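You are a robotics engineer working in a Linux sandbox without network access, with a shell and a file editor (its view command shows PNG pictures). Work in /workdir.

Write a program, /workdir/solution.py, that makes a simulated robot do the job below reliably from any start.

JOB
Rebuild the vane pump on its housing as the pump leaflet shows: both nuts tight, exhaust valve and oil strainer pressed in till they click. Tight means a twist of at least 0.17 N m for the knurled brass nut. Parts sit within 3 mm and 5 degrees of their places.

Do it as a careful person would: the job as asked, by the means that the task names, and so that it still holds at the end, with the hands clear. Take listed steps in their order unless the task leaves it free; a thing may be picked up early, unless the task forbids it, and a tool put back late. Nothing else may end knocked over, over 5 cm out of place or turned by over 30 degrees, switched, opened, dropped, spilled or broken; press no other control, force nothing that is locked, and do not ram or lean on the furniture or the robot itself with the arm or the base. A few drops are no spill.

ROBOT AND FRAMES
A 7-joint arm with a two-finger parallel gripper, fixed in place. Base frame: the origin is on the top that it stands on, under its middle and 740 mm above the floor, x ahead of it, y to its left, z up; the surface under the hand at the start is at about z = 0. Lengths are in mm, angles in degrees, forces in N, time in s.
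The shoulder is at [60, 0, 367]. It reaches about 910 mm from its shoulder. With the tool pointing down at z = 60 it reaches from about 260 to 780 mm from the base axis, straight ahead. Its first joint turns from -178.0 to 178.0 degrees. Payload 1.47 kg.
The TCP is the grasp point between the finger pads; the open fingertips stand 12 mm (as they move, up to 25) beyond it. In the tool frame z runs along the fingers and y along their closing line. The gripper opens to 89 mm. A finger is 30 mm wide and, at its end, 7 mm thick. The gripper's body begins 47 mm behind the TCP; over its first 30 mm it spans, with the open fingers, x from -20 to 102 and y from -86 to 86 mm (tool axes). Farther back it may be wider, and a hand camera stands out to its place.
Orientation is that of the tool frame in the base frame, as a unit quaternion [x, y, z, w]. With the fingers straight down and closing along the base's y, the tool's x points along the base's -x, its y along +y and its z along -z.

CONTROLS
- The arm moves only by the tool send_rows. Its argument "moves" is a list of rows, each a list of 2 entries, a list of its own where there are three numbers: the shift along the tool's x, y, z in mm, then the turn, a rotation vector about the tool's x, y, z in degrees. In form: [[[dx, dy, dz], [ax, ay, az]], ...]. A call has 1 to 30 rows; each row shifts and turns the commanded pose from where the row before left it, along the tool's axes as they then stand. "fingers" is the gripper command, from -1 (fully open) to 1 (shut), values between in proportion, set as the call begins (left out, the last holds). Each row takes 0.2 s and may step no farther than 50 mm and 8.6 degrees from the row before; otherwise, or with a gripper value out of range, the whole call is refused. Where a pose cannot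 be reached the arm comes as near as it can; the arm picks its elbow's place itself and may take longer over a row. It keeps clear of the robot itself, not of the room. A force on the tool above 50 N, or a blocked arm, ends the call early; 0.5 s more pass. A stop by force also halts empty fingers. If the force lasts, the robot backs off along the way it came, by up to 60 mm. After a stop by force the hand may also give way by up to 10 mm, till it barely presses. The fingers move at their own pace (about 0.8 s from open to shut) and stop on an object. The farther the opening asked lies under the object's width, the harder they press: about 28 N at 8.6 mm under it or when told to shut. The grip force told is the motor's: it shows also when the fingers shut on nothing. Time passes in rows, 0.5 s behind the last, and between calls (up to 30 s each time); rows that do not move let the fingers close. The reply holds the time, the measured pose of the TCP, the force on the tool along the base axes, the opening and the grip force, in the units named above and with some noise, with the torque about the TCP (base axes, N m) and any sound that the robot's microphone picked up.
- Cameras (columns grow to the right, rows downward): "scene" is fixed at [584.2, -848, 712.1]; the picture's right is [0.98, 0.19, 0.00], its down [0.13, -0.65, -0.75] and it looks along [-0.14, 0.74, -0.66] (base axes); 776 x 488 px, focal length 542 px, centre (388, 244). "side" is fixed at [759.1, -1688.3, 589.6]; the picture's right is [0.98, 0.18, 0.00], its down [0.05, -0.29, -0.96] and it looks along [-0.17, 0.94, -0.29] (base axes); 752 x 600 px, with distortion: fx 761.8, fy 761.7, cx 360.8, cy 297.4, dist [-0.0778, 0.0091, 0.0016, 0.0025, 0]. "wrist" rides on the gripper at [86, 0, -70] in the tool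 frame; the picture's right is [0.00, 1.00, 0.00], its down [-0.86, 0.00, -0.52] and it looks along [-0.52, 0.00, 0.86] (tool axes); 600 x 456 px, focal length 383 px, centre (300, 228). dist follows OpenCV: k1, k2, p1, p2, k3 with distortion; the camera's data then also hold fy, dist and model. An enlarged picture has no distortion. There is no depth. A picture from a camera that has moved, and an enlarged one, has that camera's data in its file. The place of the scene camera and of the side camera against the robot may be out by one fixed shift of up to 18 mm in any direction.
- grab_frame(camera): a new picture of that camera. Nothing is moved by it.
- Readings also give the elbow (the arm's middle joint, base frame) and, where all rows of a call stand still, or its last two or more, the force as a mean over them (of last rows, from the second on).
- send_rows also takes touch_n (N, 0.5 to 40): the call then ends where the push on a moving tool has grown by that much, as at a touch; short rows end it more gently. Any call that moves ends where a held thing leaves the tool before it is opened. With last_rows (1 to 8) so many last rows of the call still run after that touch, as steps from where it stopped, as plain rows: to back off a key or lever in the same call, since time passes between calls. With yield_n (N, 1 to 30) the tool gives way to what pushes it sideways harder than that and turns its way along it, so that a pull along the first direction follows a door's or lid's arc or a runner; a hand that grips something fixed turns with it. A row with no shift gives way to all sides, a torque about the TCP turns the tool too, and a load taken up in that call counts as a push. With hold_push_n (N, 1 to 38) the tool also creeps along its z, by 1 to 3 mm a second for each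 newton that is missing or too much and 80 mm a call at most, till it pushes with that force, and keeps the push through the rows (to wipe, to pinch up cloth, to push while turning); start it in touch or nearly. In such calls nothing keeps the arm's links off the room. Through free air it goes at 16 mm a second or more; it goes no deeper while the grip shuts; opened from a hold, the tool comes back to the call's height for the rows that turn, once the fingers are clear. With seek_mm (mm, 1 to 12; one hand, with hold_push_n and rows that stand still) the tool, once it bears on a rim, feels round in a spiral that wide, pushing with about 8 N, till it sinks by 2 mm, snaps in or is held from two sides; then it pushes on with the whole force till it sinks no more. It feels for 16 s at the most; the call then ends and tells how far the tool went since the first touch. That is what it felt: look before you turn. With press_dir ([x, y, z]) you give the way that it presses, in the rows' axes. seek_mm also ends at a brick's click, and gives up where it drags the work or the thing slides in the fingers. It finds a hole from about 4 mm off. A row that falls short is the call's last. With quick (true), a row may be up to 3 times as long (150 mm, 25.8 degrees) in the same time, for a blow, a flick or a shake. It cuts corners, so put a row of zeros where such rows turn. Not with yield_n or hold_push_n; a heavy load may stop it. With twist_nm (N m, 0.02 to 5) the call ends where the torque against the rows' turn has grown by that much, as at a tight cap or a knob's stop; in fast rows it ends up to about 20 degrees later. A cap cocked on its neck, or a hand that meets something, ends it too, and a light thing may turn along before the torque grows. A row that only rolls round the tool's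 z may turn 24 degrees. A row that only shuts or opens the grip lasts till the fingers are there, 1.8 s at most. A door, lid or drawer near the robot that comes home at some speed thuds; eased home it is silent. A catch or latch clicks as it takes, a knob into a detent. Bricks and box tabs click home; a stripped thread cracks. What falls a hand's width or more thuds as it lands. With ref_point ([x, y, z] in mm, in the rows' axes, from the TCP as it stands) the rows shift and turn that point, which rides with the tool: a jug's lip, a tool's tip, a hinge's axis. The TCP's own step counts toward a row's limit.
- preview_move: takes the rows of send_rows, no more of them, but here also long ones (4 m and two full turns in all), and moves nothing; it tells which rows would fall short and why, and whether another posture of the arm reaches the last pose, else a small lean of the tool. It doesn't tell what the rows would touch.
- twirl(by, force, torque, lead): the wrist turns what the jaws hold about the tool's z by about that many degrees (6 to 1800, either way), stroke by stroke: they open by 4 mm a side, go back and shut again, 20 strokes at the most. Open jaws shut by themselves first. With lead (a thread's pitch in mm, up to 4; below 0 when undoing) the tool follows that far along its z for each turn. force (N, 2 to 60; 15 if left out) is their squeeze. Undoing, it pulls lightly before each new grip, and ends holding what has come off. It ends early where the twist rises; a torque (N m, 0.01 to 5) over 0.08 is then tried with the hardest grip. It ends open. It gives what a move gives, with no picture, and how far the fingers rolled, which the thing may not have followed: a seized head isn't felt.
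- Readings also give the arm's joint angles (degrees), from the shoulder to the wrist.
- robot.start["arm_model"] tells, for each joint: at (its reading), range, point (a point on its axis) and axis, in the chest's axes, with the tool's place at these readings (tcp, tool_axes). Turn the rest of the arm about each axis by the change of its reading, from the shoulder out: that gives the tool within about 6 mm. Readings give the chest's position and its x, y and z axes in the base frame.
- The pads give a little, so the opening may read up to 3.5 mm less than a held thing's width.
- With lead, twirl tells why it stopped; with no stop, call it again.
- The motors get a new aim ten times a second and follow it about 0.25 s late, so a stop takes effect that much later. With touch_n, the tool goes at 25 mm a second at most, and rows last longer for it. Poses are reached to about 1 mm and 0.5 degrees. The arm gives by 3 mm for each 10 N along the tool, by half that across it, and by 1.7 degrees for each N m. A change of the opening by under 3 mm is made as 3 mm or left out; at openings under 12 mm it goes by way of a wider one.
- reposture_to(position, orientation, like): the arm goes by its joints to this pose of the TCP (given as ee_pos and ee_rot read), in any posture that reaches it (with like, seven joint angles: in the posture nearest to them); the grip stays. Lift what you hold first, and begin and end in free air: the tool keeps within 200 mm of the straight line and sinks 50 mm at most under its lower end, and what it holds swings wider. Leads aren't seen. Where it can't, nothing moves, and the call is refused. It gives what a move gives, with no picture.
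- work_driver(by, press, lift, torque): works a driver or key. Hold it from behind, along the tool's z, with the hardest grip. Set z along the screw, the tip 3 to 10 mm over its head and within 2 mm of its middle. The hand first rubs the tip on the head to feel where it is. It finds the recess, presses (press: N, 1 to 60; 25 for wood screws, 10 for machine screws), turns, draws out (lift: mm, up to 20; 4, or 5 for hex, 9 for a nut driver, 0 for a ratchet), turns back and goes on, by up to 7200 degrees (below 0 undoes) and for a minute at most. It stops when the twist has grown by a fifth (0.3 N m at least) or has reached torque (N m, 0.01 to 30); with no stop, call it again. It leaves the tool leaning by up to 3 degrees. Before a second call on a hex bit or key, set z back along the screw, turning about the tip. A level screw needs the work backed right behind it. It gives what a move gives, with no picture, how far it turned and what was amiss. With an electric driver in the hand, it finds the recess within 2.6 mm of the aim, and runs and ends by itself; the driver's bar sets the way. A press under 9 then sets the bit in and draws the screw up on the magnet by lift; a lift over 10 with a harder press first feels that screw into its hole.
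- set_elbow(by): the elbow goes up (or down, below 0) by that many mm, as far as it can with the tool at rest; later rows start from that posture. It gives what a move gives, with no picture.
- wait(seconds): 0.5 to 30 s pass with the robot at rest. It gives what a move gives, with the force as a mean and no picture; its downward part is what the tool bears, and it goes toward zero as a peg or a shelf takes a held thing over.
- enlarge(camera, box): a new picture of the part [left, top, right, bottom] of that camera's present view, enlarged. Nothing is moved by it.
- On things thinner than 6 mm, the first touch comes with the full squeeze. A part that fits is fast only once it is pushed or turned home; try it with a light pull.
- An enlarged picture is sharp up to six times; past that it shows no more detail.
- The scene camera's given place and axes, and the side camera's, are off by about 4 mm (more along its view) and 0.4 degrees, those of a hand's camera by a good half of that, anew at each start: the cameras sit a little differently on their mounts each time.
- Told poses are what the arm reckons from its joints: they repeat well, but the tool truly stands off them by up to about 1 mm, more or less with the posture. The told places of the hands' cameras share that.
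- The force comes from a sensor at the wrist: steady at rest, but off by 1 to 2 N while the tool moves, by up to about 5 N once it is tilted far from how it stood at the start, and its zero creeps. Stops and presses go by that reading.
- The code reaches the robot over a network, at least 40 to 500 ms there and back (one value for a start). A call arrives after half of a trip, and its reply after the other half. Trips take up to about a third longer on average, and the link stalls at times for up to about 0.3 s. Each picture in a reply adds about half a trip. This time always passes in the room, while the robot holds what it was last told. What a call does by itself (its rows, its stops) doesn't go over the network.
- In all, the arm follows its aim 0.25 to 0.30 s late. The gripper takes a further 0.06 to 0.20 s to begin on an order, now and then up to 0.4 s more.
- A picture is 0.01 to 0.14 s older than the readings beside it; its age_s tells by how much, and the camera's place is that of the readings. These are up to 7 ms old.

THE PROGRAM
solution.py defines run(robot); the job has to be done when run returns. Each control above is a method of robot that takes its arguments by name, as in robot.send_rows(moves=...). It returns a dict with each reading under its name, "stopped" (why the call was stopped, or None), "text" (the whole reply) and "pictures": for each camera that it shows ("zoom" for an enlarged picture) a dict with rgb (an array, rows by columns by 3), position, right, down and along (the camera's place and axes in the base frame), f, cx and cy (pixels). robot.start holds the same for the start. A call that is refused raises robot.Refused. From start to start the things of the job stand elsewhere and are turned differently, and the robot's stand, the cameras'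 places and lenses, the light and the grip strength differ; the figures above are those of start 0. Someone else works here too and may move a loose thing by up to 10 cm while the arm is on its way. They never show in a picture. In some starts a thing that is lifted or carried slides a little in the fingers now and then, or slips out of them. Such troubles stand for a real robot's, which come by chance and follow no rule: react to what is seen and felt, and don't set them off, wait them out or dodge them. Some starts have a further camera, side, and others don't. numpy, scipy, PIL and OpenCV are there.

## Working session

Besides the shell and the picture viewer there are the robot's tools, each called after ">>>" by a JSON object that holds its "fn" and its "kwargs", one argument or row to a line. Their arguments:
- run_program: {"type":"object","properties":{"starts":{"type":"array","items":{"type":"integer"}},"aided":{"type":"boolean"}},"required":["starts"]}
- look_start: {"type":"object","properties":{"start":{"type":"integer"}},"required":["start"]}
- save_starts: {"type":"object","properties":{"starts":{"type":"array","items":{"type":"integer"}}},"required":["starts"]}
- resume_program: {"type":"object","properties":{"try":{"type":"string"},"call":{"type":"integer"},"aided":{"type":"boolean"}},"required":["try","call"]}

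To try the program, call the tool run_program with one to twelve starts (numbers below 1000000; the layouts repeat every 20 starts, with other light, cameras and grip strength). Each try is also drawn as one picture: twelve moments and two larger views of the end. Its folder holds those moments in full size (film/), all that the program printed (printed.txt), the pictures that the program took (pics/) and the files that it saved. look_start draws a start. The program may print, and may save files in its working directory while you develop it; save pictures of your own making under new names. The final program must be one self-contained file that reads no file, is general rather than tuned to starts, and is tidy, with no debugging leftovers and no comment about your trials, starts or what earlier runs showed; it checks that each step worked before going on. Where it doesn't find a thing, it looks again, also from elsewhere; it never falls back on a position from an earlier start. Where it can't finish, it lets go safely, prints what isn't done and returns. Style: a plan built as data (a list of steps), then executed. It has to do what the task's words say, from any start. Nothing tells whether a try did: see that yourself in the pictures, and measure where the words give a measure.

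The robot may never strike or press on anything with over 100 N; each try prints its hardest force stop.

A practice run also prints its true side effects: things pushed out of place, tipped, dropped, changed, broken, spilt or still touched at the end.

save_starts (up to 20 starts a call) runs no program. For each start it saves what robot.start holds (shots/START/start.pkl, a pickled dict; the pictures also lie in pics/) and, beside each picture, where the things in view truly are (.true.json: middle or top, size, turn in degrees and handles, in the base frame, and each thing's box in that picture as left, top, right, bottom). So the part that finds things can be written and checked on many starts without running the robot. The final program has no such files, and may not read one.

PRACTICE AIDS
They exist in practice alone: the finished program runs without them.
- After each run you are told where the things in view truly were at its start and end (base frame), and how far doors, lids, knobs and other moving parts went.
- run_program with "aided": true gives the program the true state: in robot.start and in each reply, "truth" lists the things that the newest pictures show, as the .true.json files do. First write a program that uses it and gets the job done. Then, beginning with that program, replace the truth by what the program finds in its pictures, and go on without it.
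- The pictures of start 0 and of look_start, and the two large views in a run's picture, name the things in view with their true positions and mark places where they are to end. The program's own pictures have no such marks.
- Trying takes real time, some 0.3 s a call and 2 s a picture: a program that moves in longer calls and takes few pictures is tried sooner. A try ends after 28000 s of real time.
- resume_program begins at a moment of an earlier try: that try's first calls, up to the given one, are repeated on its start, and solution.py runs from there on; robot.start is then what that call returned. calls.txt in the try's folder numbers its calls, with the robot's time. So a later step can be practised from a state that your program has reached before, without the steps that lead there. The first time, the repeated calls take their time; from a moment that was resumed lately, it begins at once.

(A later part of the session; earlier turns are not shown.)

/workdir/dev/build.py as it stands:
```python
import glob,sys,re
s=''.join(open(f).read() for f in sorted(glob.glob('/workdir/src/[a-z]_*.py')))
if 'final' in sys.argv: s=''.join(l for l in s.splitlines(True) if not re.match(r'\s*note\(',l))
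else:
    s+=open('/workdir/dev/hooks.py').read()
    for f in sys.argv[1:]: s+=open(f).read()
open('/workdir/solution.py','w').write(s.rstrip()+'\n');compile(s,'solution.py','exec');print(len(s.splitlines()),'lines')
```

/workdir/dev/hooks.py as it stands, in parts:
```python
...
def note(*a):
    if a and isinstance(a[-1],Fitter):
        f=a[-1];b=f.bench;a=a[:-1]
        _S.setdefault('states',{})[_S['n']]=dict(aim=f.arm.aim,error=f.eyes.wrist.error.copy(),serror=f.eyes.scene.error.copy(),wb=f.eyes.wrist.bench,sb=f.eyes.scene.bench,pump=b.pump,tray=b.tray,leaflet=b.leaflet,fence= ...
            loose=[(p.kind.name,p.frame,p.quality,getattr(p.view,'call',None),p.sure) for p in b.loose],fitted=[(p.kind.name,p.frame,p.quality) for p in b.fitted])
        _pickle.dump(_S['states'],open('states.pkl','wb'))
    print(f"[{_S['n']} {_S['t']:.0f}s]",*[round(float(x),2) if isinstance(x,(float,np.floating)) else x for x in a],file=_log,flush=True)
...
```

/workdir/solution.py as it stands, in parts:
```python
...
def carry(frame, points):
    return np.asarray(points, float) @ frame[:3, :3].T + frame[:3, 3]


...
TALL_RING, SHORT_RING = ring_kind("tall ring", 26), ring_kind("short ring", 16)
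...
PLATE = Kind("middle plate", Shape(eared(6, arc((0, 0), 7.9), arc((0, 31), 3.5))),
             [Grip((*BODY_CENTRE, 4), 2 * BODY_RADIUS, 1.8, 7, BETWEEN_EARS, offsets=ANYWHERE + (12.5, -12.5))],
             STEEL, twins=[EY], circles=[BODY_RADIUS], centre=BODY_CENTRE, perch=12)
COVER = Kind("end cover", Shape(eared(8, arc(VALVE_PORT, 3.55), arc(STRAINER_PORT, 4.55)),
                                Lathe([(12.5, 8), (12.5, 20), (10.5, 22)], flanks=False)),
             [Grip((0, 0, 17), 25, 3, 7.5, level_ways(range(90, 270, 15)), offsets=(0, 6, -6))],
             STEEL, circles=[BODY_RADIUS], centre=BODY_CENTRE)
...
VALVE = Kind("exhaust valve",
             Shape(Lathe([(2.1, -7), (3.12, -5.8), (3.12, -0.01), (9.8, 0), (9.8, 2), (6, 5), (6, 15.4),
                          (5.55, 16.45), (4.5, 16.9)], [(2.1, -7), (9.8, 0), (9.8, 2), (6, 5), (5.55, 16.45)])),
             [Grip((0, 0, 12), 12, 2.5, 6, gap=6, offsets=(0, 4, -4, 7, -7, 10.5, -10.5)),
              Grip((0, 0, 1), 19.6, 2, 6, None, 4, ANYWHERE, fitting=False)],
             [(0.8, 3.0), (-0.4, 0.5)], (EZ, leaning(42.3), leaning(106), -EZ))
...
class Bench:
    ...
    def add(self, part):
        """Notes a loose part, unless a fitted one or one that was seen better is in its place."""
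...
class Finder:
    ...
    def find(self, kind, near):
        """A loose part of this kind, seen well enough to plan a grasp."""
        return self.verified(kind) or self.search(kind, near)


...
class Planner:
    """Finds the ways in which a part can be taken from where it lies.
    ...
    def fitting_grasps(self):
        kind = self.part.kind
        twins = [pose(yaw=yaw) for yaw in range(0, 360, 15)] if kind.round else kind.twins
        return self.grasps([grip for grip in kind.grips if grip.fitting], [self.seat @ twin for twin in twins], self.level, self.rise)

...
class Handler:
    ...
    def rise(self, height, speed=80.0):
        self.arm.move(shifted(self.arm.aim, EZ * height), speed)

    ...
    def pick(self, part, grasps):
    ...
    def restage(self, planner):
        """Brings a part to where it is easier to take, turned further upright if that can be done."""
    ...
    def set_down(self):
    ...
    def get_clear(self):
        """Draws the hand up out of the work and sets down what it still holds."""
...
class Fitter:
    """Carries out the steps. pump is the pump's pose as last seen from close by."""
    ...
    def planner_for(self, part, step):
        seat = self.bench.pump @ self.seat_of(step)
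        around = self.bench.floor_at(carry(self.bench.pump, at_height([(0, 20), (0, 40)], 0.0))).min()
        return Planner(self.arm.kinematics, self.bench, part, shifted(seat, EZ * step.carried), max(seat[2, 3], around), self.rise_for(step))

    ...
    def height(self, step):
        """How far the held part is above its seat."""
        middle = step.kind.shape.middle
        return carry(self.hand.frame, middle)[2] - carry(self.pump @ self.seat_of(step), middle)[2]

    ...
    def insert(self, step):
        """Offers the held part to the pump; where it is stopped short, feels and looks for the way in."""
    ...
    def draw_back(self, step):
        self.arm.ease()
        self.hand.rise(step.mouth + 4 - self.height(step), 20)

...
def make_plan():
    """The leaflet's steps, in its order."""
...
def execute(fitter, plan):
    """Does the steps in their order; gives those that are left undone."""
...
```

View /workdir/v/e1.png

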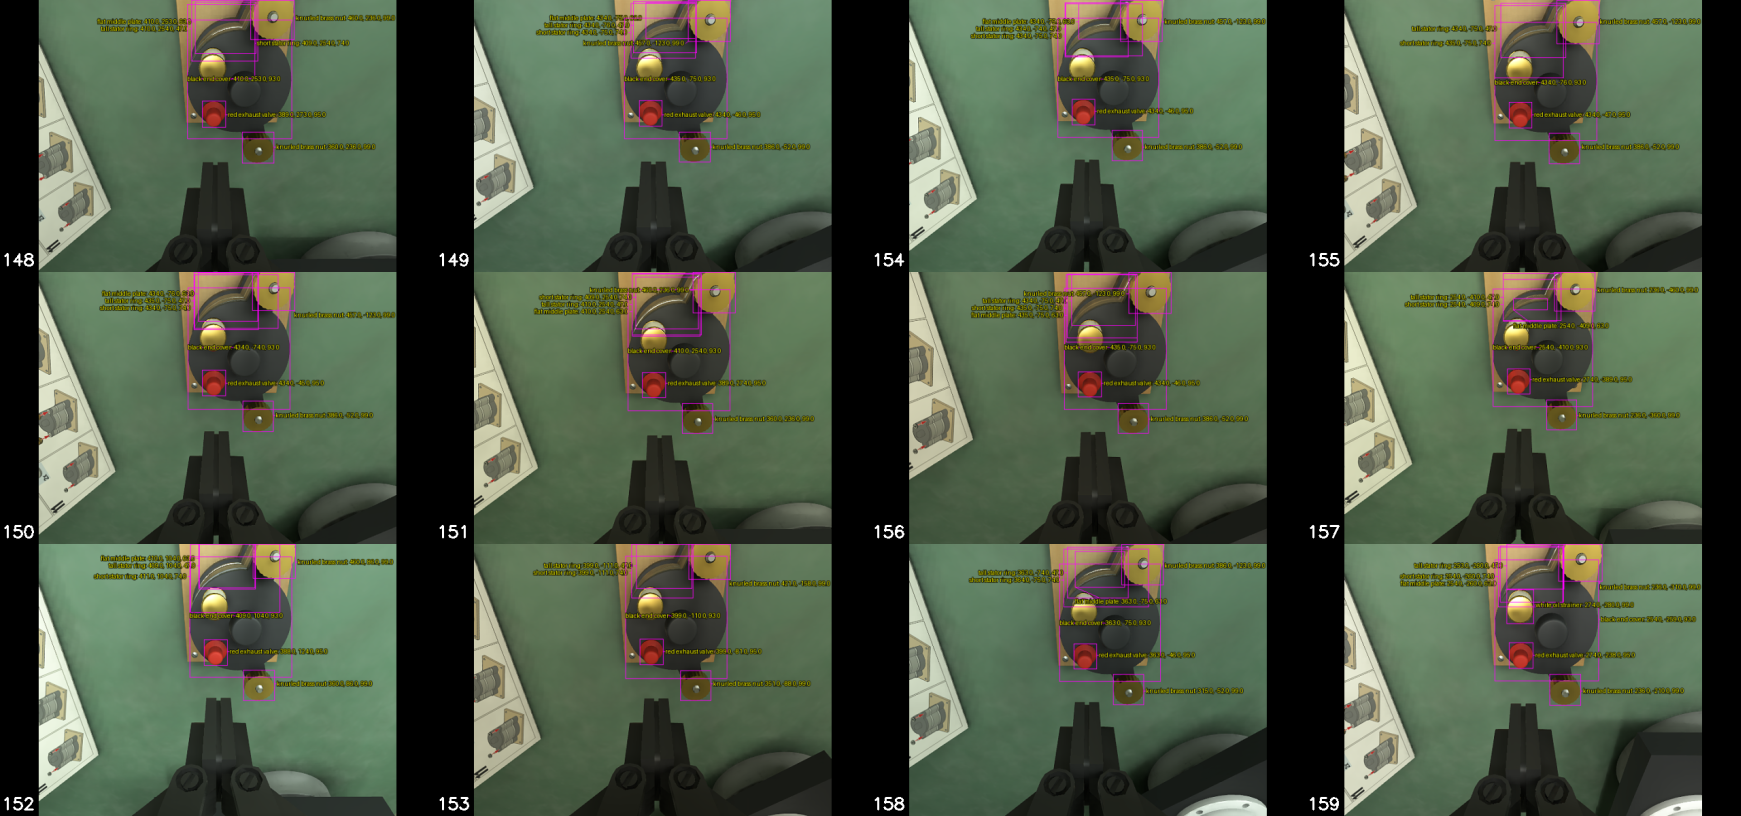

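View /workdir/v/m1.png

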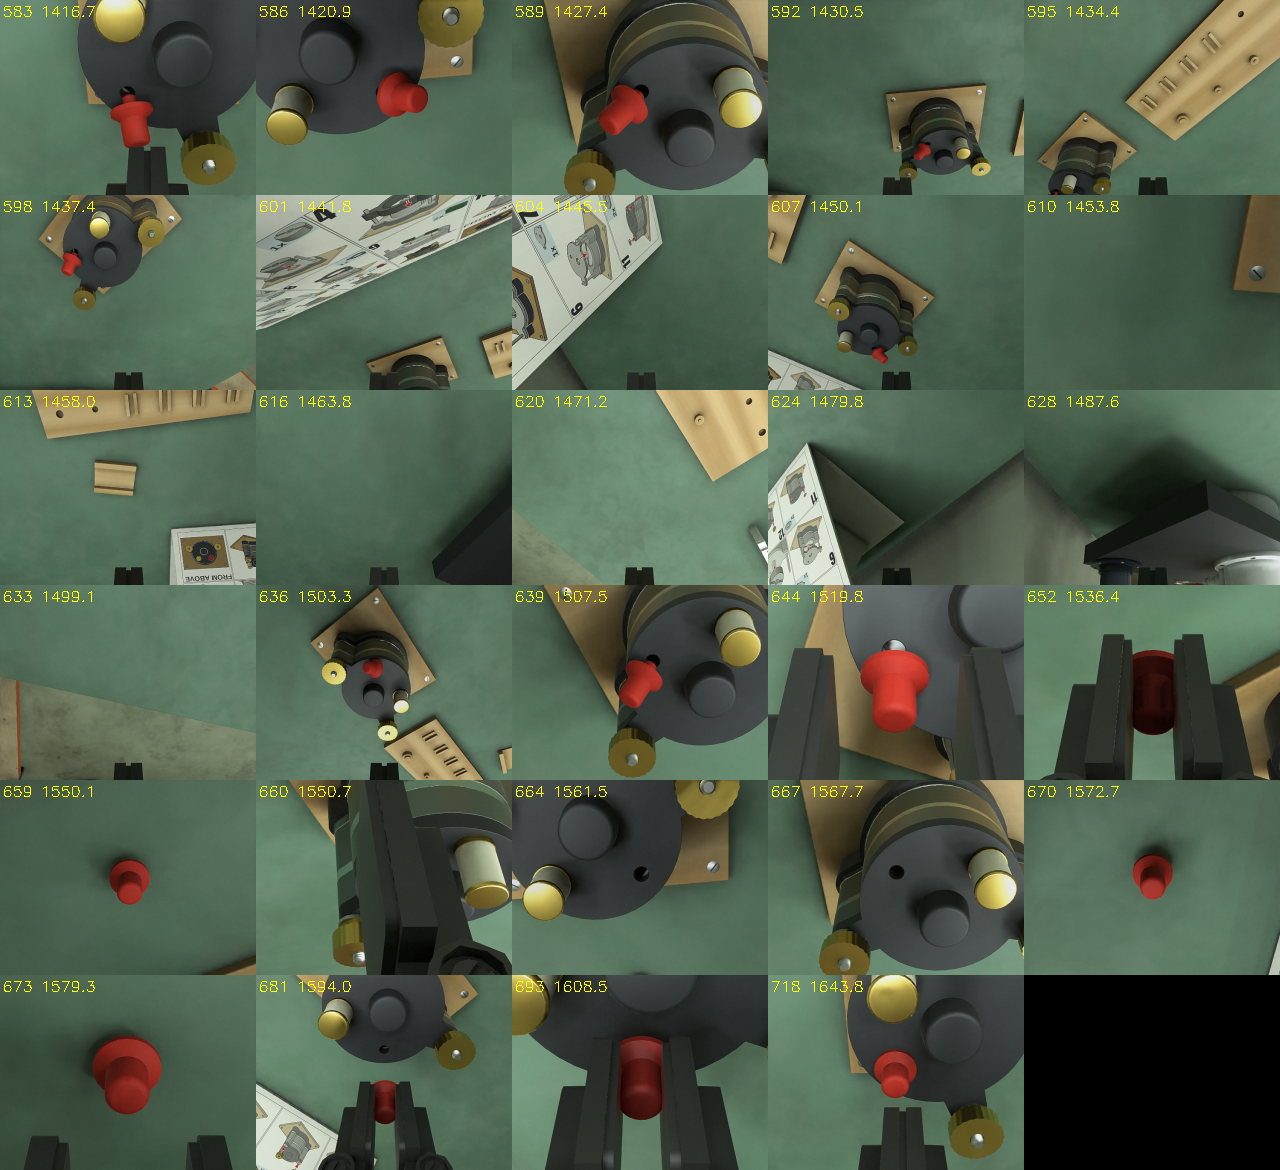

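View /workdir/v/m.png

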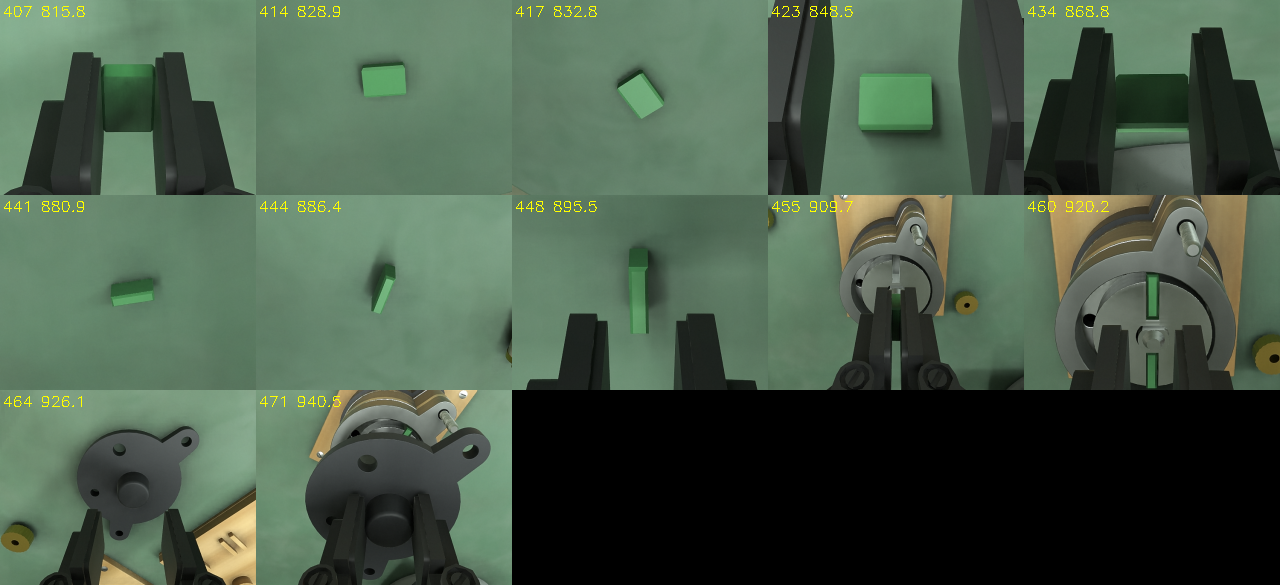

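```bash
cd /workdir; awk '$1>525 && $1<584 {printf "%s:%s:%s ",$1,$2,substr($4,1,4)}' runs/041_start149/calls.txt; python3 dev/tpic.py 041_start149 1300 1400; sed -n '/def ease/,/def bear/p' src/f_arm.py; sed -n '/def take_in/,/def agree/p' src/f_arm.py
```

```text
526:1325.5:prev 527:1330.2:send 528:1330.3:enla 529:1332.1:send 530:1335.2:send 531:1336.3:send 532:1337.3:send 533:1338.3:send 534:1339.4:send 535:1340.4:send 536:1341.5:send 537:1342.5:send 538:1343.5:send 539:1344.7:send 540:1344.8:enla 541:1346.0:send 542:1347.0:send 543:1348.1:send 544:1349.1:send 545:1350.2:send 546:1351.2:send 547:1352.2:send 548:1353.3:send 549:1354.3:send 550:1355.5:send 551:1370.4:send 552:1371.8:send 553:1373.3:send 554:1374.7:send 555:1376.2:send 556:1377.6:send 557:1379.0:send 558:1380.5:send 559:1381.7:send 560:1383.0:send 561:1385.4:send 562:1387.3:send 563:1389.7:send 564:1389.8:prev 565:1392.1:send 566:1393.5:send 567:1395.4:send 568:1396.8:send 569:1398.3:send 570:1399.7:send 571:1401.1:send 572:1402.6:send 573:1404.0:send 574:1405.5:send 575:1406.9:send 576:1408.3:send 577:1409.8:send 578:1411.2:send 579:1412.5:send 580:1413.7:send 581:1415.0:send 582:1416.6:send 583:1416.7:enla 5
    def ease(self):
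        """Takes the strain out of the arm where it still bears on something."""
        for _ in range(5):
            if np.linalg.norm(self.force) > 5:
                give = self.aim[:3, :3] @ (self.force @ self.aim[:3, :3] * COMPLIANCE)
                self.follow([shifted(self.aim, give)] * 3)

    def open_to(self, width):
        rows = 3 + int(abs(width - self.opening) / 18) + 3 * (min(width, self.opening) < 12)
        self.follow([self.aim] * rows, fingers=float(np.clip(1 - 2 * width / FULL_OPENING, -1, 1)))

    def coordinates(self, frame, roll):
        """Azimuth, distance and height round the shoulder, lean, and the heading that suits this wrist roll."""
        lean, heading = split(frame)
        azimuth = self.kinematics.azimuth(frame)
        distance = np.linalg.norm((frame[:3, 3] - self.kinematics.shoulder)[:2])
        return np.array([azimuth, distance, frame[2, 3], *(turn(-EZ * azimuth) @ lean),
                         azimuth - roll + wrap(heading - azimuth + roll)])

    def frame_at(self, coordinates):
        azimuth, distance, height, *lean, heading = coordinates
        position = (*(self.kinematics.shoulder[:2] + polar(distance, azimuth)), height)
        return tool_pose(position, heading, turn(EZ * azimuth) @ lean)

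    def routes(self, goal, roll):
        """Ways to a goal that swing round the shoulder, from the lowest to the highest; then those that first step aside."""
        ends = self.coordinates(self.aim, self.joints[6]), self.coordinates(goal, roll)
        lowest = max(ends[0][2], ends[1][2])
        heights = [lowest] + [z for z in (130, 190, 260, 340, 420) if z > lowest + 20]
        yield self.swept(ends) or [goal]
        for aside, height, drawn_in in product((0, 25, -25), heights, (False, True)):
            vias = [ends[0] + (aside, 0, 0, 0, 0, 0, aside), ends[1].copy()]
            for via in vias:
                via[2] = height
                if drawn_in:
                    via[1], via[3:6] = np.clip(via[1], 300, 520), via[3:6] / 3
            if drawn_in or not aside:
                yield self.swept([ends[0], *vias, ends[1]]) or [goal]

    def swept(self, stops):
        """Poses, one for each row, on the way through these coordinates."""
        frames = []
        for a, b in zip(stops, stops[1:]):
            change = abs(b - a)
            length = np.linalg.norm([np.radians(change[0]) * max(a[1], b[1]), *change[1:3]])
            lean = np.radians(max(np.linalg.norm(a[3:6]), np.linalg.norm(b[3:6])))
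            angle = change[6] + np.linalg.norm(change[3:6]) + lean * change[0]
            count = int(np.ceil(max(length / 30, angle / 8.3) - 1e-6))
            frames += [self.frame_at(a + (b - a) * (i + 1) / count) for i in range(count)]
        return frames

    def room(self, frame, obstacles, load):
        """The least distance of the hand and its load from the bench and all on it."""
        hand = hand_at(self.opening)
        gaps = [obstacles.hand_room(hand, frame), carry(frame, hand.corners)[:, 2].min()]
        if load:
            shape, hold = load
            gaps += [obstacles.part_room(shape, frame @ hold), carry(frame @ hold, shape.skin)[:, 2].min()]
        return min(gaps)

    def is_clear(self, frames, obstacles, load, margin):
        """Whether the arm has room, and hand and load keep a margin; they may come closer where the way begins and ends."""
        ends = [(end[:3, 3], self.room(end, obstacles, load) - 1) for end in (self.aim, frames[-1])]
        for frame in frames:
            needed = min(margin, *(gap + 0.15 * max(0, np.linalg.norm(frame[:3, 3] - end) - 50) for end, gap in ends))
            if self.room(frame, obstacles, load) < needed:
                return False
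        joints = self.joints
        least = min(0.0, obstacles.link_room(self.kinematics.link_points(joints)) - 1)
        for frame in frames:
            joints = self.kinematics.solve(frame, joints)
            if not self.kinematics.allows(joints, -2) or obstacles.link_room(self.kinematics.link_points(joints)) < least:
                return False
        return True

    def can_follow(self, frames):
        sparse = frames[::-1][::(len(frames) - 1) // 30 + 1][::-1]
        return "would fall short" not in self.robot.preview_move(moves=self.rows(sparse))["text"]

    def travel(self, goal, obstacles, load=None, onward=()):
        """Goes to a goal by a clear way, provided the poses onward can be reached from there.

        load is the (shape, pose in the tool frame) of a held part.
        """
        joints = self.kinematics.natural(goal)
        if joints is not None and obstacles.link_room(self.kinematics.link_points(joints)) > -5:
            obstacles = obstacles.admitting(self.kinematics.link_points(self.joints), carry(self.aim, hand_at(self.opening).corners))
            tail = [frame for a, b in zip([goal, *onward], onward) for frame in self.straight(b, 150, a)]
            clear = (frames for margin in ((16, 6) if load else (16,)) for frames in self.routes(goal, joints[6])
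                     if self.is_clear(frames, obstacles, load, margin))
            for frames in islice(clear, 3):
                if self.can_follow(frames + tail):
                    self.glide(frames)
                    return self.straighten(joints, obstacles, load)
        note('noway', goal[:3, 3], split(goal), joints, self.joints)
        raise NoWay("there is no clear way for the arm")

    def straighten(self, joints, obstacles, load):
        """Takes up these joint angles where the elbow has wandered far from them and there is room."""
        goal = self.aim
        frames = [self.kinematics.forward(between)[0] for between in np.linspace(self.joints, joints, 9)]
        needed = min(15, self.room(goal, obstacles, load) - 3)
        if abs(joints - self.joints).max() > 25 and all(self.room(frame, obstacles, load) > max(needed, 8) for frame in frames):
            note('straighten', self.joints, max(np.linalg.norm(f[:3, 3] - goal[:3, 3]) for f in frames))
            told = nudged(goal, -self.bias)
            try:
                self.take_in(self.robot.reposture_to(position=told[:3, 3].tolist(), like=joints.tolist(),
                                                     orientation=Rotation.from_matrix(told[:3, :3]).as_quat().tolist()))
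            except self.robot.Refused:
                return
            note('   ->', self.joints, self.tool[:3, 3] - goal[:3, 3])


    def take_in(self, reply, aim=None):
        """Notes a reply. Without a known aim, the measured pose has to stand for it."""
        self.reading = reply
        for sound in re.findall("snap|click|pop", "".join(re.findall("heard:.*", reply["text"]))):
            self.clicked = sound != "pop"
        if aim is None:
            self.aim, self.doubt = self.tool, 1 + self.force @ self.force / 4
        else:
            self.aim = aim
        return reply

    def rows(self, frames):
        steps = [inverse(a) @ b for a, b in zip([self.aim, *frames], frames)]
        return [[step[:3, 3].round(4).tolist(), turn_vector(step).round(4).tolist()] for step in steps]

    def follow(self, frames, **options):
        """Goes through these poses, one row each; tells whether it got to the end."""
        for first in range(0, len(frames), 30):
            batch = frames[first:first + 30]
            reply = self.robot.send_rows(moves=self.rows(batch), **options)
            arrived = not reply["stopped"] and "out of reach" not in reply["text"]
            way = unit((batch[-1] - batch[0])[:3, 3])
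            on_line = "row's line" in reply["text"] and way.any()
            self.take_in(reply, batch[-1] if on_line or arrived and "hold_push_n" not in options else None)
            if on_line:
                self.aim = shifted(self.aim, way * (way @ (self.tool - self.aim)[:3, 3]))
            if not arrived:
                return False
        return True

    def straight(self, goal, speed, start=None):
        """Poses on the straight way to a goal, for a speed in mm/s."""
        start = self.aim if start is None else start
        change = change_between(start, goal)
        count = int(max(np.linalg.norm(change[:3]) / (0.2 * speed), np.linalg.norm(change[3:]) / 8)) + 1
        return [nudged(start, change * (i + 1) / count) for i in range(count)]

    def glide(self, frames):
        """A move through free air, ending at rest."""
        if not self.follow(frames + [frames[-1]] * 2):
            raise Trouble(f"the arm stopped short ({self.reading['stopped'] or 'out of reach'})")
        if np.linalg.norm(self.force) < 8:
            self.tare = self.tare + self.force
        trust = self.doubt / (1 + self.doubt)
        self.aim, self.doubt = nudged(self.aim, trust * change_between(self.aim, self.tool)), trust + 0.02

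    def move(self, goal, speed=80.0):
        self.glide(self.straight(goal, speed))

    def corrected(self, goal):
        """What to aim at for a goal straight below, given how the tool now stands off its aim."""
        return shifted(goal, 0.4 * (self.aim - self.tool)[:3, 3])

    def feel(self, goal, speed, touch):
        """Moves toward a goal till the push grows by touch; tells whether it met something."""
        return not self.follow(self.straight(goal, speed), touch_n=touch)

    def bear(self, force, till=lambda: False):
        """Pushes straight down in small steps up to a force, easing any pull to the side."""
        start = self.tool
        for _ in range(14):
            if self.force[2] > force - 2.5 or till():
                return
            aside = (0.5 * (start - self.tool)[:3, 3] + 0.12 * self.force) * (1, 1, 0)
            arrived = self.follow([shifted(self.aim, aside - EZ * min(2.5, 0.22 * (force - self.force[2])))] * 4)
            note('    bear', (self.tool - start)[:3, 3], (self.aim - start)[:3, 3], self.force, self.opening)
            if not arrived:
                return

    def alight(self):
        """Sinks the last millimetres, till the fingertips rest lightly on the floor."""
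        for _ in range(7):
            if self.force[2] < 0.8:
                self.follow([shifted(self.aim, -EZ * 0.6)] * 2)
                note('    alight', self.tool[2, 3], self.force)

    def worm(self, force, twist=np.eye(4)):
        """Pushes down in small steps, each with a twist, and gives way to the side, as a chamfer leads, till the tool sinks."""
        start = self.tool
        for _ in range(8):
            step = (0.22 * self.force * (1, 1, 0)).clip(-0.7, 0.7) - EZ * np.clip(0.25 * (force - self.force[2]), -1, 1)
            arrived = self.follow([shifted(twist @ self.aim, step)] * 2)
            note('    worm', (self.tool - start)[:3, 3], (self.aim - start)[:3, 3], self.force)
            if not arrived or (start - self.tool)[2, 3] > 1.5 and self.force[2] < force - 2.5:
                return

    def seek(self, width, force):
        """Feels round in a spiral, pushing down, and follows the held part as far as it sinks."""
        self.follow([self.aim] * 3, hold_push_n=force, press_dir=(-self.aim[2, :3]).tolist(), seek_mm=width)

    def ease(self):
        """Takes the strain out of the arm where it still bears on something."""
        for _ in range(5):
            if np.linalg.norm(self.force) > 5:
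                give = self.aim[:3, :3] @ (self.force @ self.aim[:3, :3] * COMPLIANCE)
                self.follow([shifted(self.aim, give)] * 3)

    def open_to(self, width):
        rows = 3 + int(abs(width - self.opening) / 18) + 3 * (min(width, self.opening) < 12)
        self.follow([self.aim] * rows, fingers=float(np.clip(1 - 2 * width / FULL_OPENING, -1, 1)))

    def coordinates(self, frame, roll):
        """Azimuth, distance and height round the shoulder, lean, and the heading that suits this wrist roll."""
        lean, heading = split(frame)
        azimuth = self.kinematics.azimuth(frame)
        distance = np.linalg.norm((frame[:3, 3] - self.kinematics.shoulder)[:2])
        return np.array([azimuth, distance, frame[2, 3], *(turn(-EZ * azimuth) @ lean),
                         azimuth - roll + wrap(heading - azimuth + roll)])

    def frame_at(self, coordinates):
        azimuth, distance, height, *lean, heading = coordinates
        position = (*(self.kinematics.shoulder[:2] + polar(distance, azimuth)), height)
        return tool_pose(position, heading, turn(EZ * azimuth) @ lean)

    def routes(self, goal, roll):
        """Ways to a goal that swing round the shoulder, from the lowest to the highest; then those that first step aside."""
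        ends = self.coordinates(self.aim, self.joints[6]), self.coordinates(goal, roll)
        lowest = max(ends[0][2], ends[1][2])
        heights = [lowest] + [z for z in (130, 190, 260, 340, 420) if z > lowest + 20]
        yield self.swept(ends) or [goal]
        for aside, height, drawn_in in product((0, 25, -25), heights, (False, True)):
            vias = [ends[0] + (aside, 0, 0, 0, 0, 0, aside), ends[1].copy()]
            for via in vias:
                via[2] = height
                if drawn_in:
                    via[1], via[3:6] = np.clip(via[1], 300, 520), via[3:6] / 3
            if drawn_in or not aside:
                yield self.swept([ends[0], *vias, ends[1]]) or [goal]

    def swept(self, stops):
        """Poses, one for each row, on the way through these coordinates."""
        frames = []
        for a, b in zip(stops, stops[1:]):
            change = abs(b - a)
            length = np.linalg.norm([np.radians(change[0]) * max(a[1], b[1]), *change[1:3]])
            lean = np.radians(max(np.linalg.norm(a[3:6]), np.linalg.norm(b[3:6])))
            angle = change[6] + np.linalg.norm(change[3:6]) + lean * change[0]
            count = int(np.ceil(max(length / 30, angle / 8.3) - 1e-6))
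            frames += [self.frame_at(a + (b - a) * (i + 1) / count) for i in range(count)]
        return frames

    def room(self, frame, obstacles, load):
        """The least distance of the hand and its load from the bench and all on it."""
        hand = hand_at(self.opening)
        gaps = [obstacles.hand_room(hand, frame), carry(frame, hand.corners)[:, 2].min()]
        if load:
            shape, hold = load
            gaps += [obstacles.part_room(shape, frame @ hold), carry(frame @ hold, shape.skin)[:, 2].min()]
        return min(gaps)

    def is_clear(self, frames, obstacles, load, margin):
        """Whether the arm has room, and hand and load keep a margin; they may come closer where the way begins and ends."""
        ends = [(end[:3, 3], self.room(end, obstacles, load) - 1) for end in (self.aim, frames[-1])]
        for frame in frames:
            needed = min(margin, *(gap + 0.15 * max(0, np.linalg.norm(frame[:3, 3] - end) - 50) for end, gap in ends))
            if self.room(frame, obstacles, load) < needed:
                return False
        joints = self.joints
        least = min(0.0, obstacles.link_room(self.kinematics.link_points(joints)) - 1)
        for frame in frames:
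            joints = self.kinematics.solve(frame, joints)
            if not self.kinematics.allows(joints, -2) or obstacles.link_room(self.kinematics.link_points(joints)) < least:
                return False
        return True

    def can_follow(self, frames):
        sparse = frames[::-1][::(len(frames) - 1) // 30 + 1][::-1]
        return "would fall short" not in self.robot.preview_move(moves=self.rows(sparse))["text"]

    def travel(self, goal, obstacles, load=None, onward=()):
        """Goes to a goal by a clear way, provided the poses onward can be reached from there.

        load is the (shape, pose in the tool frame) of a held part.
        """
        joints = self.kinematics.natural(goal)
        if joints is not None and obstacles.link_room(self.kinematics.link_points(joints)) > -5:
            obstacles = obstacles.admitting(self.kinematics.link_points(self.joints), carry(self.aim, hand_at(self.opening).corners))
            tail = [frame for a, b in zip([goal, *onward], onward) for frame in self.straight(b, 150, a)]
            clear = (frames for margin in ((16, 6) if load else (16,)) for frames in self.routes(goal, joints[6])
                     if self.is_clear(frames, obstacles, load, margin))
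            for frames in islice(clear, 3):
                if self.can_follow(frames + tail):
                    self.glide(frames)
                    return self.straighten(joints, obstacles, load)
        note('noway', goal[:3, 3], split(goal), joints, self.joints)
        raise NoWay("there is no clear way for the arm")

    def straighten(self, joints, obstacles, load):
        """Takes up these joint angles where the elbow has wandered far from them and there is room."""
        goal = self.aim
        frames = [self.kinematics.forward(between)[0] for between in np.linspace(self.joints, joints, 9)]
        needed = min(15, self.room(goal, obstacles, load) - 3)
        if abs(joints - self.joints).max() > 25 and all(self.room(frame, obstacles, load) > max(needed, 8) for frame in frames):
            note('straighten', self.joints, max(np.linalg.norm(f[:3, 3] - goal[:3, 3]) for f in frames))
            told = nudged(goal, -self.bias)
            try:
                self.take_in(self.robot.reposture_to(position=told[:3, 3].tolist(), like=joints.tolist(),
                                                     orientation=Rotation.from_matrix(told[:3, :3]).as_quat().tolist()))
            except self.robot.Refused:
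                return
            note('   ->', self.joints, self.tool[:3, 3] - goal[:3, 3])
```

View /workdir/v/m.png

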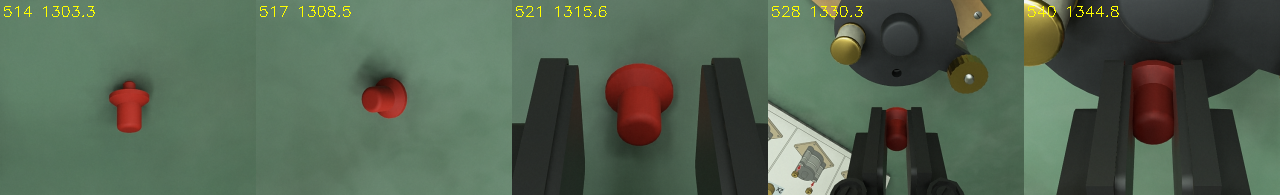

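```bash
cd /workdir; cat > dev/valvetest.py <<'E'
def _run(robot):
    full=make_plan();plan=[s for s in full if s.kind in (TALL_RING,PLATE,SHORT_RING,COVER,VALVE)]
    f=Fitter(robot,[s.kind for s in full])
    if execute(f,plan[:-1]): return
    step=plan[-1];h=f.hand;ALL=Planner.TILTS;f.finder.fallen.add(VALVE)
    for tilt in TRIALS:
        try:
            h.get_clear();f.pump=f.bench.pump;Planner.TILTS=ALL
            part=f.finder.find(VALVE,h.spot)
            for _ in range(3):
                if part.rest==1 and np.linalg.norm((part.frame-f.pump)[:2,3])>70: break
                h.restage(f.planner_for(part,step));part=f.finder.find(VALVE,h.spot)
            if tilt is not None: Planner.TILTS=(tilt,-tilt)
            gs=f.planner_for(part,step).fitting_grasps();Planner.TILTS=ALL
            if not gs: note('NOGRASP',tilt);h.restage(f.planner_for(part,step));continue
            h.pick(part,gs);lying=h.taken_at@h.grasp.hold
            note('TRIAL',tilt,np.degrees(np.arctan2(-h.grasp.hold[0,2],-h.grasp.hold[2,2])),carry(h.grasp.hold,h.grasp.grip.point))
            f.insert(step);note('END',f.height(step))
            f.draw_back(step);h.rise(25);h.grasp.goal=lying;h.set_down()
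        except (Trouble,robot.Refused) as t: note('TROUBLE',t)
    h.get_clear()
TRIALS=(24,8,40,16,32,0,24,16,8)
E
python3 dev/build.py dev/valvetest.py; grep -n "_run" dev/hooks.py | head
```

```text
2619 lines
38:_run=run
41:    try: _run(_Spy(robot))
```

>>> {"fn": "run_program", "kwargs": {
  "starts": [149,145,139,146,131,136]
}}

```text
start 149: the program ran to its end; ended at 853 s after 491 calls; force stops 0; side effects: none; picture: runs/042_start149/film.png
truly, at the start (base frame, mm): orange shaft seal middle [518.0, -245.0, 23.0], turned -43.0 degrees; tall slotted rotor middle [277.0, 128.0, 13.0], turned -137.0 degrees; tall stator ring middle [226.0, -38.0, 13.0], turned -36.0 degrees; tall brown vane middle [547.0, -193.0, 25.0], turned 47.0 degrees; tall brown vane middle [576.0, -220.0, 25.0], turned 47.0 degrees; short slotted rotor middle [370.0, 242.0, 8.0], turned 95.0 degrees; short stator ring middle [449.0, 59.0, 8.0], turned 0.0 degrees; short green vane middle [497.0, -40.0, 8.0], turned -48.0 degrees; short green vane middle [763.0, -129.0, 8.0], turned 177.0 degrees; flat middle plate middle [731.0, -226.0, 15.0], turned -56.0 degrees; black end cover middle [621.0, -82.0, 11.0], turned -38.0 degrees; small steel washer middle [570.0, -293.0, 21.0], turned -43.0 degrees; small steel washer middle [614.0, -334.0, 21.0], turned -43.0 degrees; knurled brass nut middle [303.0, -132.0, 8.0], turned -23.0 degrees; knurled brass nut middle [567.0, 24.0, 8.0], turned 126.0 degrees; red exhaust valve middle [388.0, -295.0, 8.0], turned -26.0 degrees
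truly, at the end (base frame, mm): orange shaft seal middle [518.0, -245.0, 23.0], turned -43.0 degrees; tall slotted rotor middle [277.0, 128.0, 13.0], turned -137.0 degrees; tall stator ring middle [434.0, -75.0, 47.0], turned -45.0 degrees; tall brown vane middle [547.0, -193.0, 25.0], turned 47.0 degrees; tall brown vane middle [576.0, -220.0, 25.0], turned 47.0 degrees; short slotted rotor middle [370.0, 242.0, 8.0], turned 95.0 degrees; short stator ring middle [435.0, -75.0, 74.0], turned -45.0 degrees; short green vane middle [497.0, -40.0, 8.0], turned -48.0 degrees; short green vane middle [763.0, -129.0, 8.0], turned 177.0 degrees; flat middle plate middle [434.0, -76.0, 63.0], turned -45.0 degrees; black end cover middle [433.0, -76.0, 93.0], turned -45.0 degrees; small steel washer middle [570.0, -293.0, 21.0], turned -43.0 degrees; small steel washer middle [614.0, -334.0, 21.0], turned -43.0 degrees; knurled brass nut middle [303.0, -132.0, 8.0], turned -23.0 degrees; knurled brass nut middle [567.0, 24.0, 8.0], turned 126.0 degrees; red exhaust valve middle [340.0, -366.0, 10.0], turned -46.0 degrees

start 145: the program ran to its end; ended at 945 s after 503 calls; force stops 0; side effects: none; picture: runs/042_start145/film.png
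truly, at the start (base frame, mm): orange shaft seal middle [489.0, -218.0, 23.0], turned -48.0 degrees; tall slotted rotor middle [223.0, 220.0, 13.0], turned -134.0 degrees; tall stator ring middle [223.0, -2.0, 13.0], turned -157.0 degrees; tall brown vane middle [522.0, -168.0, 25.0], turned 42.0 degrees; tall brown vane middle [549.0, -198.0, 25.0], turned 42.0 degrees; short slotted rotor middle [299.0, -144.0, 8.0], turned -116.0 degrees; short stator ring middle [385.0, 70.0, 8.0], turned 38.0 degrees; short green vane middle [509.0, 25.0, 8.0], turned -69.0 degrees; short green vane middle [414.0, -9.0, 16.0], turned 114.0 degrees; flat middle plate middle [735.0, -220.0, 15.0], turned -45.0 degrees; black end cover middle [627.0, -127.0, 11.0], turned -49.0 degrees; small steel washer middle [537.0, -270.0, 21.0], turned -48.0 degrees; small steel washer middle [577.0, -314.0, 21.0], turned -48.0 degrees; knurled brass nut middle [440.0, -296.0, 8.0], turned -53.0 degrees; knurled brass nut middle [521.0, -33.0, 8.0], turned -62.0 degrees; red exhaust valve middle [845.0, -71.0, 8.0], turned -179.0 degrees
truly, at the end (base frame, mm): orange shaft seal middle [489.0, -218.0, 23.0], turned -48.0 degrees; tall slotted rotor middle [223.0, 220.0, 13.0], turned -134.0 degrees; tall stator ring middle [434.0, -75.0, 47.0], turned -45.0 degrees; tall brown vane middle [522.0, -168.0, 25.0], turned 42.0 degrees; tall brown vane middle [549.0, -198.0, 25.0], turned 42.0 degrees; short slotted rotor middle [299.0, -144.0, 8.0], turned -116.0 degrees; short stator ring middle [434.0, -75.0, 74.0], turned -45.0 degrees; short green vane middle [509.0, 25.0, 8.0], turned -69.0 degrees; short green vane middle [414.0, -9.0, 16.0], turned 114.0 degrees; flat middle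 plate middle [434.0, -75.0, 63.0], turned -45.0 degrees; black end cover middle [433.0, -75.0, 93.0], turned -45.0 degrees; small steel washer middle [537.0, -270.0, 21.0], turned -48.0 degrees; small steel washer middle [577.0, -314.0, 21.0], turned -48.0 degrees; knurled brass nut middle [440.0, -296.0, 8.0], turned -53.0 degrees; knurled brass nut middle [521.0, -33.0, 8.0], turned -62.0 degrees; red exhaust valve middle [606.0, -70.0, 10.0], turned -12.0 degrees

start 139: the program ran to its end; ended at 950 s after 513 calls; force stops 0; side effects: vp exhaust is still touched; picture: runs/042_start139/film.png
truly, at the start (base frame, mm): orange shaft seal middle [185.0, -415.0, 23.0], turned -90.0 degrees; tall slotted rotor middle [104.0, -253.0, 13.0], turned 170.0 degrees; tall stator ring middle [202.0, -18.0, 13.0], turned 93.0 degrees; tall brown vane middle [242.0, -400.0, 25.0], turned 0.0 degrees; tall brown vane middle [243.0, -440.0, 25.0], turned 0.0 degrees; short slotted rotor middle [341.0, 91.0, 8.0], turned 110.0 degrees; short stator ring middle [361.0, -74.0, 8.0], turned 34.0 degrees; short green vane middle [287.0, -170.0, 8.0], turned -26.0 degrees; short green vane middle [147.0, -313.0, 8.0], turned -42.0 degrees; flat middle plate middle [375.0, -608.0, 15.0], turned -83.0 degrees; black end cover middle [351.0, -417.0, 11.0], turned -76.0 degrees; small steel washer middle [185.0, -485.0, 21.0], turned -90.0 degrees; small steel washer middle [185.0, -545.0, 21.0], turned -90.0 degrees; knurled brass nut middle [386.0, -304.0, 8.0], turned -177.0 degrees; knurled brass nut middle [171.0, -204.0, 8.0], turned -50.0 degrees; red exhaust valve middle [488.0, -488.0, 9.0], turned 73.0 degrees
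truly, at the end (base frame, mm): orange shaft seal middle [185.0, -415.0, 23.0], turned -90.0 degrees; tall slotted rotor middle [104.0, -253.0, 13.0], turned 170.0 degrees; tall stator ring middle [254.0, -260.0, 47.0], turned -90.0 degrees; tall brown vane middle [242.0, -400.0, 25.0], turned 0.0 degrees; tall brown vane middle [243.0, -440.0, 25.0], turned 0.0 degrees; short slotted rotor middle [341.0, 91.0, 8.0], turned 110.0 degrees; short stator ring middle [254.0, -260.0, 74.0], turned -90.0 degrees; short green vane middle [287.0, -170.0, 8.0], turned -26.0 degrees; short green vane middle [147.0, -313.0, 8.0], turned -42.0 degrees; flat middle plate middle [254.0, -260.0, 63.0], turned -90.0 degrees; black end cover middle [253.0, -260.0, 93.0], turned -90.0 degrees; small steel washer middle [185.0, -485.0, 21.0], turned -90.0 degrees; small steel washer middle [185.0, -545.0, 21.0], turned -90.0 degrees; knurled brass nut middle [386.0, -304.0, 8.0], turned -177.0 degrees; knurled brass nut middle [171.0, -204.0, 8.0], turned -50.0 degrees; red exhaust valve middle [354.0, -396.0, 49.0], turned 163.0 degrees
CRASH Trouble('the arm stopped short (out of reach)')

start 146: the program ran to its end; ended at 974 s after 486 calls; force stops 0; side effects: none; picture: runs/042_start146/film.png
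truly, at the start (base frame, mm): orange shaft seal middle [442.0, 197.0, 23.0], turned 0.0 degrees; tall slotted rotor middle [58.0, 336.0, 13.0], turned -6.0 degrees; tall stator ring middle [183.0, 155.0, 13.0], turned -104.0 degrees; tall brown vane middle [428.0, 255.0, 25.0], turned 90.0 degrees; tall brown vane middle [468.0, 255.0, 25.0], turned 90.0 degrees; short slotted rotor middle [52.0, 253.0, 8.0], turned 134.0 degrees; short stator ring middle [173.0, 336.0, 8.0], turned 91.0 degrees; short green vane middle [315.0, 366.0, 8.0], turned -112.0 degrees; short green vane middle [336.0, 120.0, 8.0], turned 158.0 degrees; flat middle plate middle [636.0, 441.0, 15.0], turned -8.0 degrees; black end cover middle [482.0, 344.0, 11.0], turned 4.0 degrees; small steel washer middle [512.0, 197.0, 21.0], turned 0.0 degrees; small steel washer middle [572.0, 196.0, 21.0], turned 0.0 degrees; knurled brass nut middle [399.0, 100.0, 8.0], turned -58.0 degrees; knurled brass nut middle [383.0, 364.0, 8.0], turned 38.0 degrees; red exhaust valve middle [579.0, 130.0, 8.0], turned -73.0 degrees
truly, at the end (base frame, mm): orange shaft seal middle [442.0, 197.0, 23.0], turned 0.0 degrees; tall slotted rotor middle [58.0, 336.0, 13.0], turned -6.0 degrees; tall stator ring middle [311.0, 253.0, 47.0], turned 0.0 degrees; tall brown vane middle [428.0, 255.0, 25.0], turned 90.0 degrees; tall brown vane middle [468.0, 255.0, 25.0], turned 90.0 degrees; short slotted rotor middle [52.0, 253.0, 8.0], turned 134.0 degrees; short stator ring middle [310.0, 254.0, 74.0], turned 0.0 degrees; short green vane middle [315.0, 366.0, 8.0], turned -112.0 degrees; short green vane middle [336.0, 120.0, 8.0], turned 158.0 degrees; flat middle plate middle [311.0, 254.0, 63.0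], turned 0.0 degrees; black end cover middle [311.0, 253.0, 93.0], turned 0.0 degrees; small steel washer middle [512.0, 197.0, 21.0], turned 0.0 degrees; small steel washer middle [572.0, 196.0, 21.0], turned 0.0 degrees; knurled brass nut middle [399.0, 100.0, 8.0], turned -58.0 degrees; knurled brass nut middle [383.0, 364.0, 8.0], turned 38.0 degrees; red exhaust valve middle [512.0, 85.0, 10.0], turned -126.0 degrees

start 131: the program ran to its end; ended at 1215 s after 721 calls; force stops 0; side effects: none; picture: runs/042_start131/film.png
truly, at the start (base frame, mm): orange shaft seal middle [556.0, 197.0, 23.0], turned 0.0 degrees; tall slotted rotor middle [179.0, 161.0, 13.0], turned 16.0 degrees; tall stator ring middle [338.0, 106.0, 13.0], turned -94.0 degrees; tall brown vane middle [541.0, 255.0, 25.0], turned 90.0 degrees; tall brown vane middle [581.0, 255.0, 25.0], turned 90.0 degrees; short slotted rotor middle [72.0, 299.0, 8.0], turned 180.0 degrees; short stator ring middle [336.0, 363.0, 8.0], turned 36.0 degrees; short green vane middle [473.0, 102.0, 8.0], turned -53.0 degrees; short green vane middle [664.0, 123.0, 8.0], turned -87.0 degrees; flat middle plate middle [712.0, 390.0, 15.0], turned 15.0 degrees; black end cover middle [558.0, 376.0, 11.0], turned -3.0 degrees; small steel washer middle [626.0, 197.0, 21.0], turned 0.0 degrees; small steel washer middle [686.0, 197.0, 21.0], turned 0.0 degrees; knurled brass nut middle [181.0, 264.0, 8.0], turned 58.0 degrees; knurled brass nut middle [460.0, 371.0, 8.0], turned 75.0 degrees; red exhaust valve middle [517.0, 104.0, 9.0], turned 133.0 degrees
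truly, at the end (base frame, mm): orange shaft seal middle [556.0, 197.0, 23.0], turned 0.0 degrees; tall slotted rotor middle [179.0, 161.0, 13.0], turned 16.0 degrees; tall stator ring middle [410.0, 254.0, 47.0], turned 0.0 degrees; tall brown vane middle [541.0, 255.0, 25.0], turned 90.0 degrees; tall brown vane middle [581.0, 255.0, 25.0], turned 90.0 degrees; short slotted rotor middle [72.0, 299.0, 8.0], turned 180.0 degrees; short stator ring middle [411.0, 253.0, 74.0], turned 0.0 degrees; short green vane middle [473.0, 102.0, 8.0], turned -53.0 degrees; short green vane middle [664.0, 123.0, 8.0], turned -87.0 degrees; flat middle plate middle [410.0, 253.0, 63.0], turned 0.0 degrees; black end cover middle [410.0, 253.0, 93.0], turned 0.0 degrees; small steel washer middle [626.0, 197.0, 21.0], turned 0.0 degrees; small steel washer middle [686.0, 197.0, 21.0], turned 0.0 degrees; knurled brass nut middle [181.0, 264.0, 8.0], turned 58.0 degrees; knurled brass nut middle [460.0, 371.0, 8.0], turned 75.0 degrees; red exhaust valve middle [546.0, -40.0, 9.0], turned -84.0 degrees

start 136: the program ran to its end; ended at 855 s after 446 calls; force stops 1, the hardest at 50 N; side effects: none; picture: runs/042_start136/film.png
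truly, at the start (base frame, mm): orange shaft seal middle [509.0, -233.0, 23.0], turned -44.0 degrees; tall slotted rotor middle [169.0, 107.0, 13.0], turned -124.0 degrees; tall stator ring middle [240.0, 7.0, 13.0], turned 141.0 degrees; tall brown vane middle [539.0, -181.0, 25.0], turned 46.0 degrees; tall brown vane middle [568.0, -209.0, 25.0], turned 46.0 degrees; short slotted rotor middle [346.0, 335.0, 8.0], turned 12.0 degrees; short stator ring middle [319.0, 122.0, 8.0], turned 128.0 degrees; short green vane middle [551.0, -43.0, 8.0], turned -47.0 degrees; short green vane middle [493.0, -327.0, 8.0], turned -75.0 degrees; flat middle plate middle [772.0, -225.0, 15.0], turned -49.0 degrees; black end cover middle [634.0, -115.0, 11.0], turned -37.0 degrees; small steel washer middle [560.0, -282.0, 21.0], turned -44.0 degrees; small steel washer middle [603.0, -323.0, 21.0], turned -44.0 degrees; knurled brass nut middle [350.0, 7.0, 8.0], turned 137.0 degrees; knurled brass nut middle [563.0, 6.0, 8.0], turned -147.0 degrees; red exhaust valve middle [304.0, -170.0, 9.0], turned -148.0 degrees
truly, at the end (base frame, mm): orange shaft seal middle [509.0, -233.0, 23.0], turned -44.0 degrees; tall slotted rotor middle [169.0, 107.0, 13.0], turned -124.0 degrees; tall stator ring middle [434.0, -75.0, 47.0], turned -45.0 degrees; tall brown vane middle [539.0, -181.0, 25.0], turned 46.0 degrees; tall brown vane middle [568.0, -209.0, 25.0], turned 46.0 degrees; short slotted rotor middle [346.0, 335.0, 8.0], turned 12.0 degrees; short stator ring middle [434.0, -75.0, 74.0], turned -45.0 degrees; short green vane middle [551.0, -43.0, 8.0], turned -47.0 degrees; short green vane middle [493.0, -327.0, 8.0], turned -75.0 degrees; flat middle plate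 middle [434.0, -75.0, 63.0], turned -45.0 degrees; black end cover middle [433.0, -75.0, 93.0], turned -45.0 degrees; small steel washer middle [560.0, -282.0, 21.0], turned -44.0 degrees; small steel washer middle [603.0, -323.0, 21.0], turned -44.0 degrees; knurled brass nut middle [350.0, 7.0, 8.0], turned 137.0 degrees; knurled brass nut middle [563.0, 6.0, 8.0], turned -147.0 degrees; red exhaust valve middle [389.0, -255.0, 10.0], turned 126.0 degrees
```

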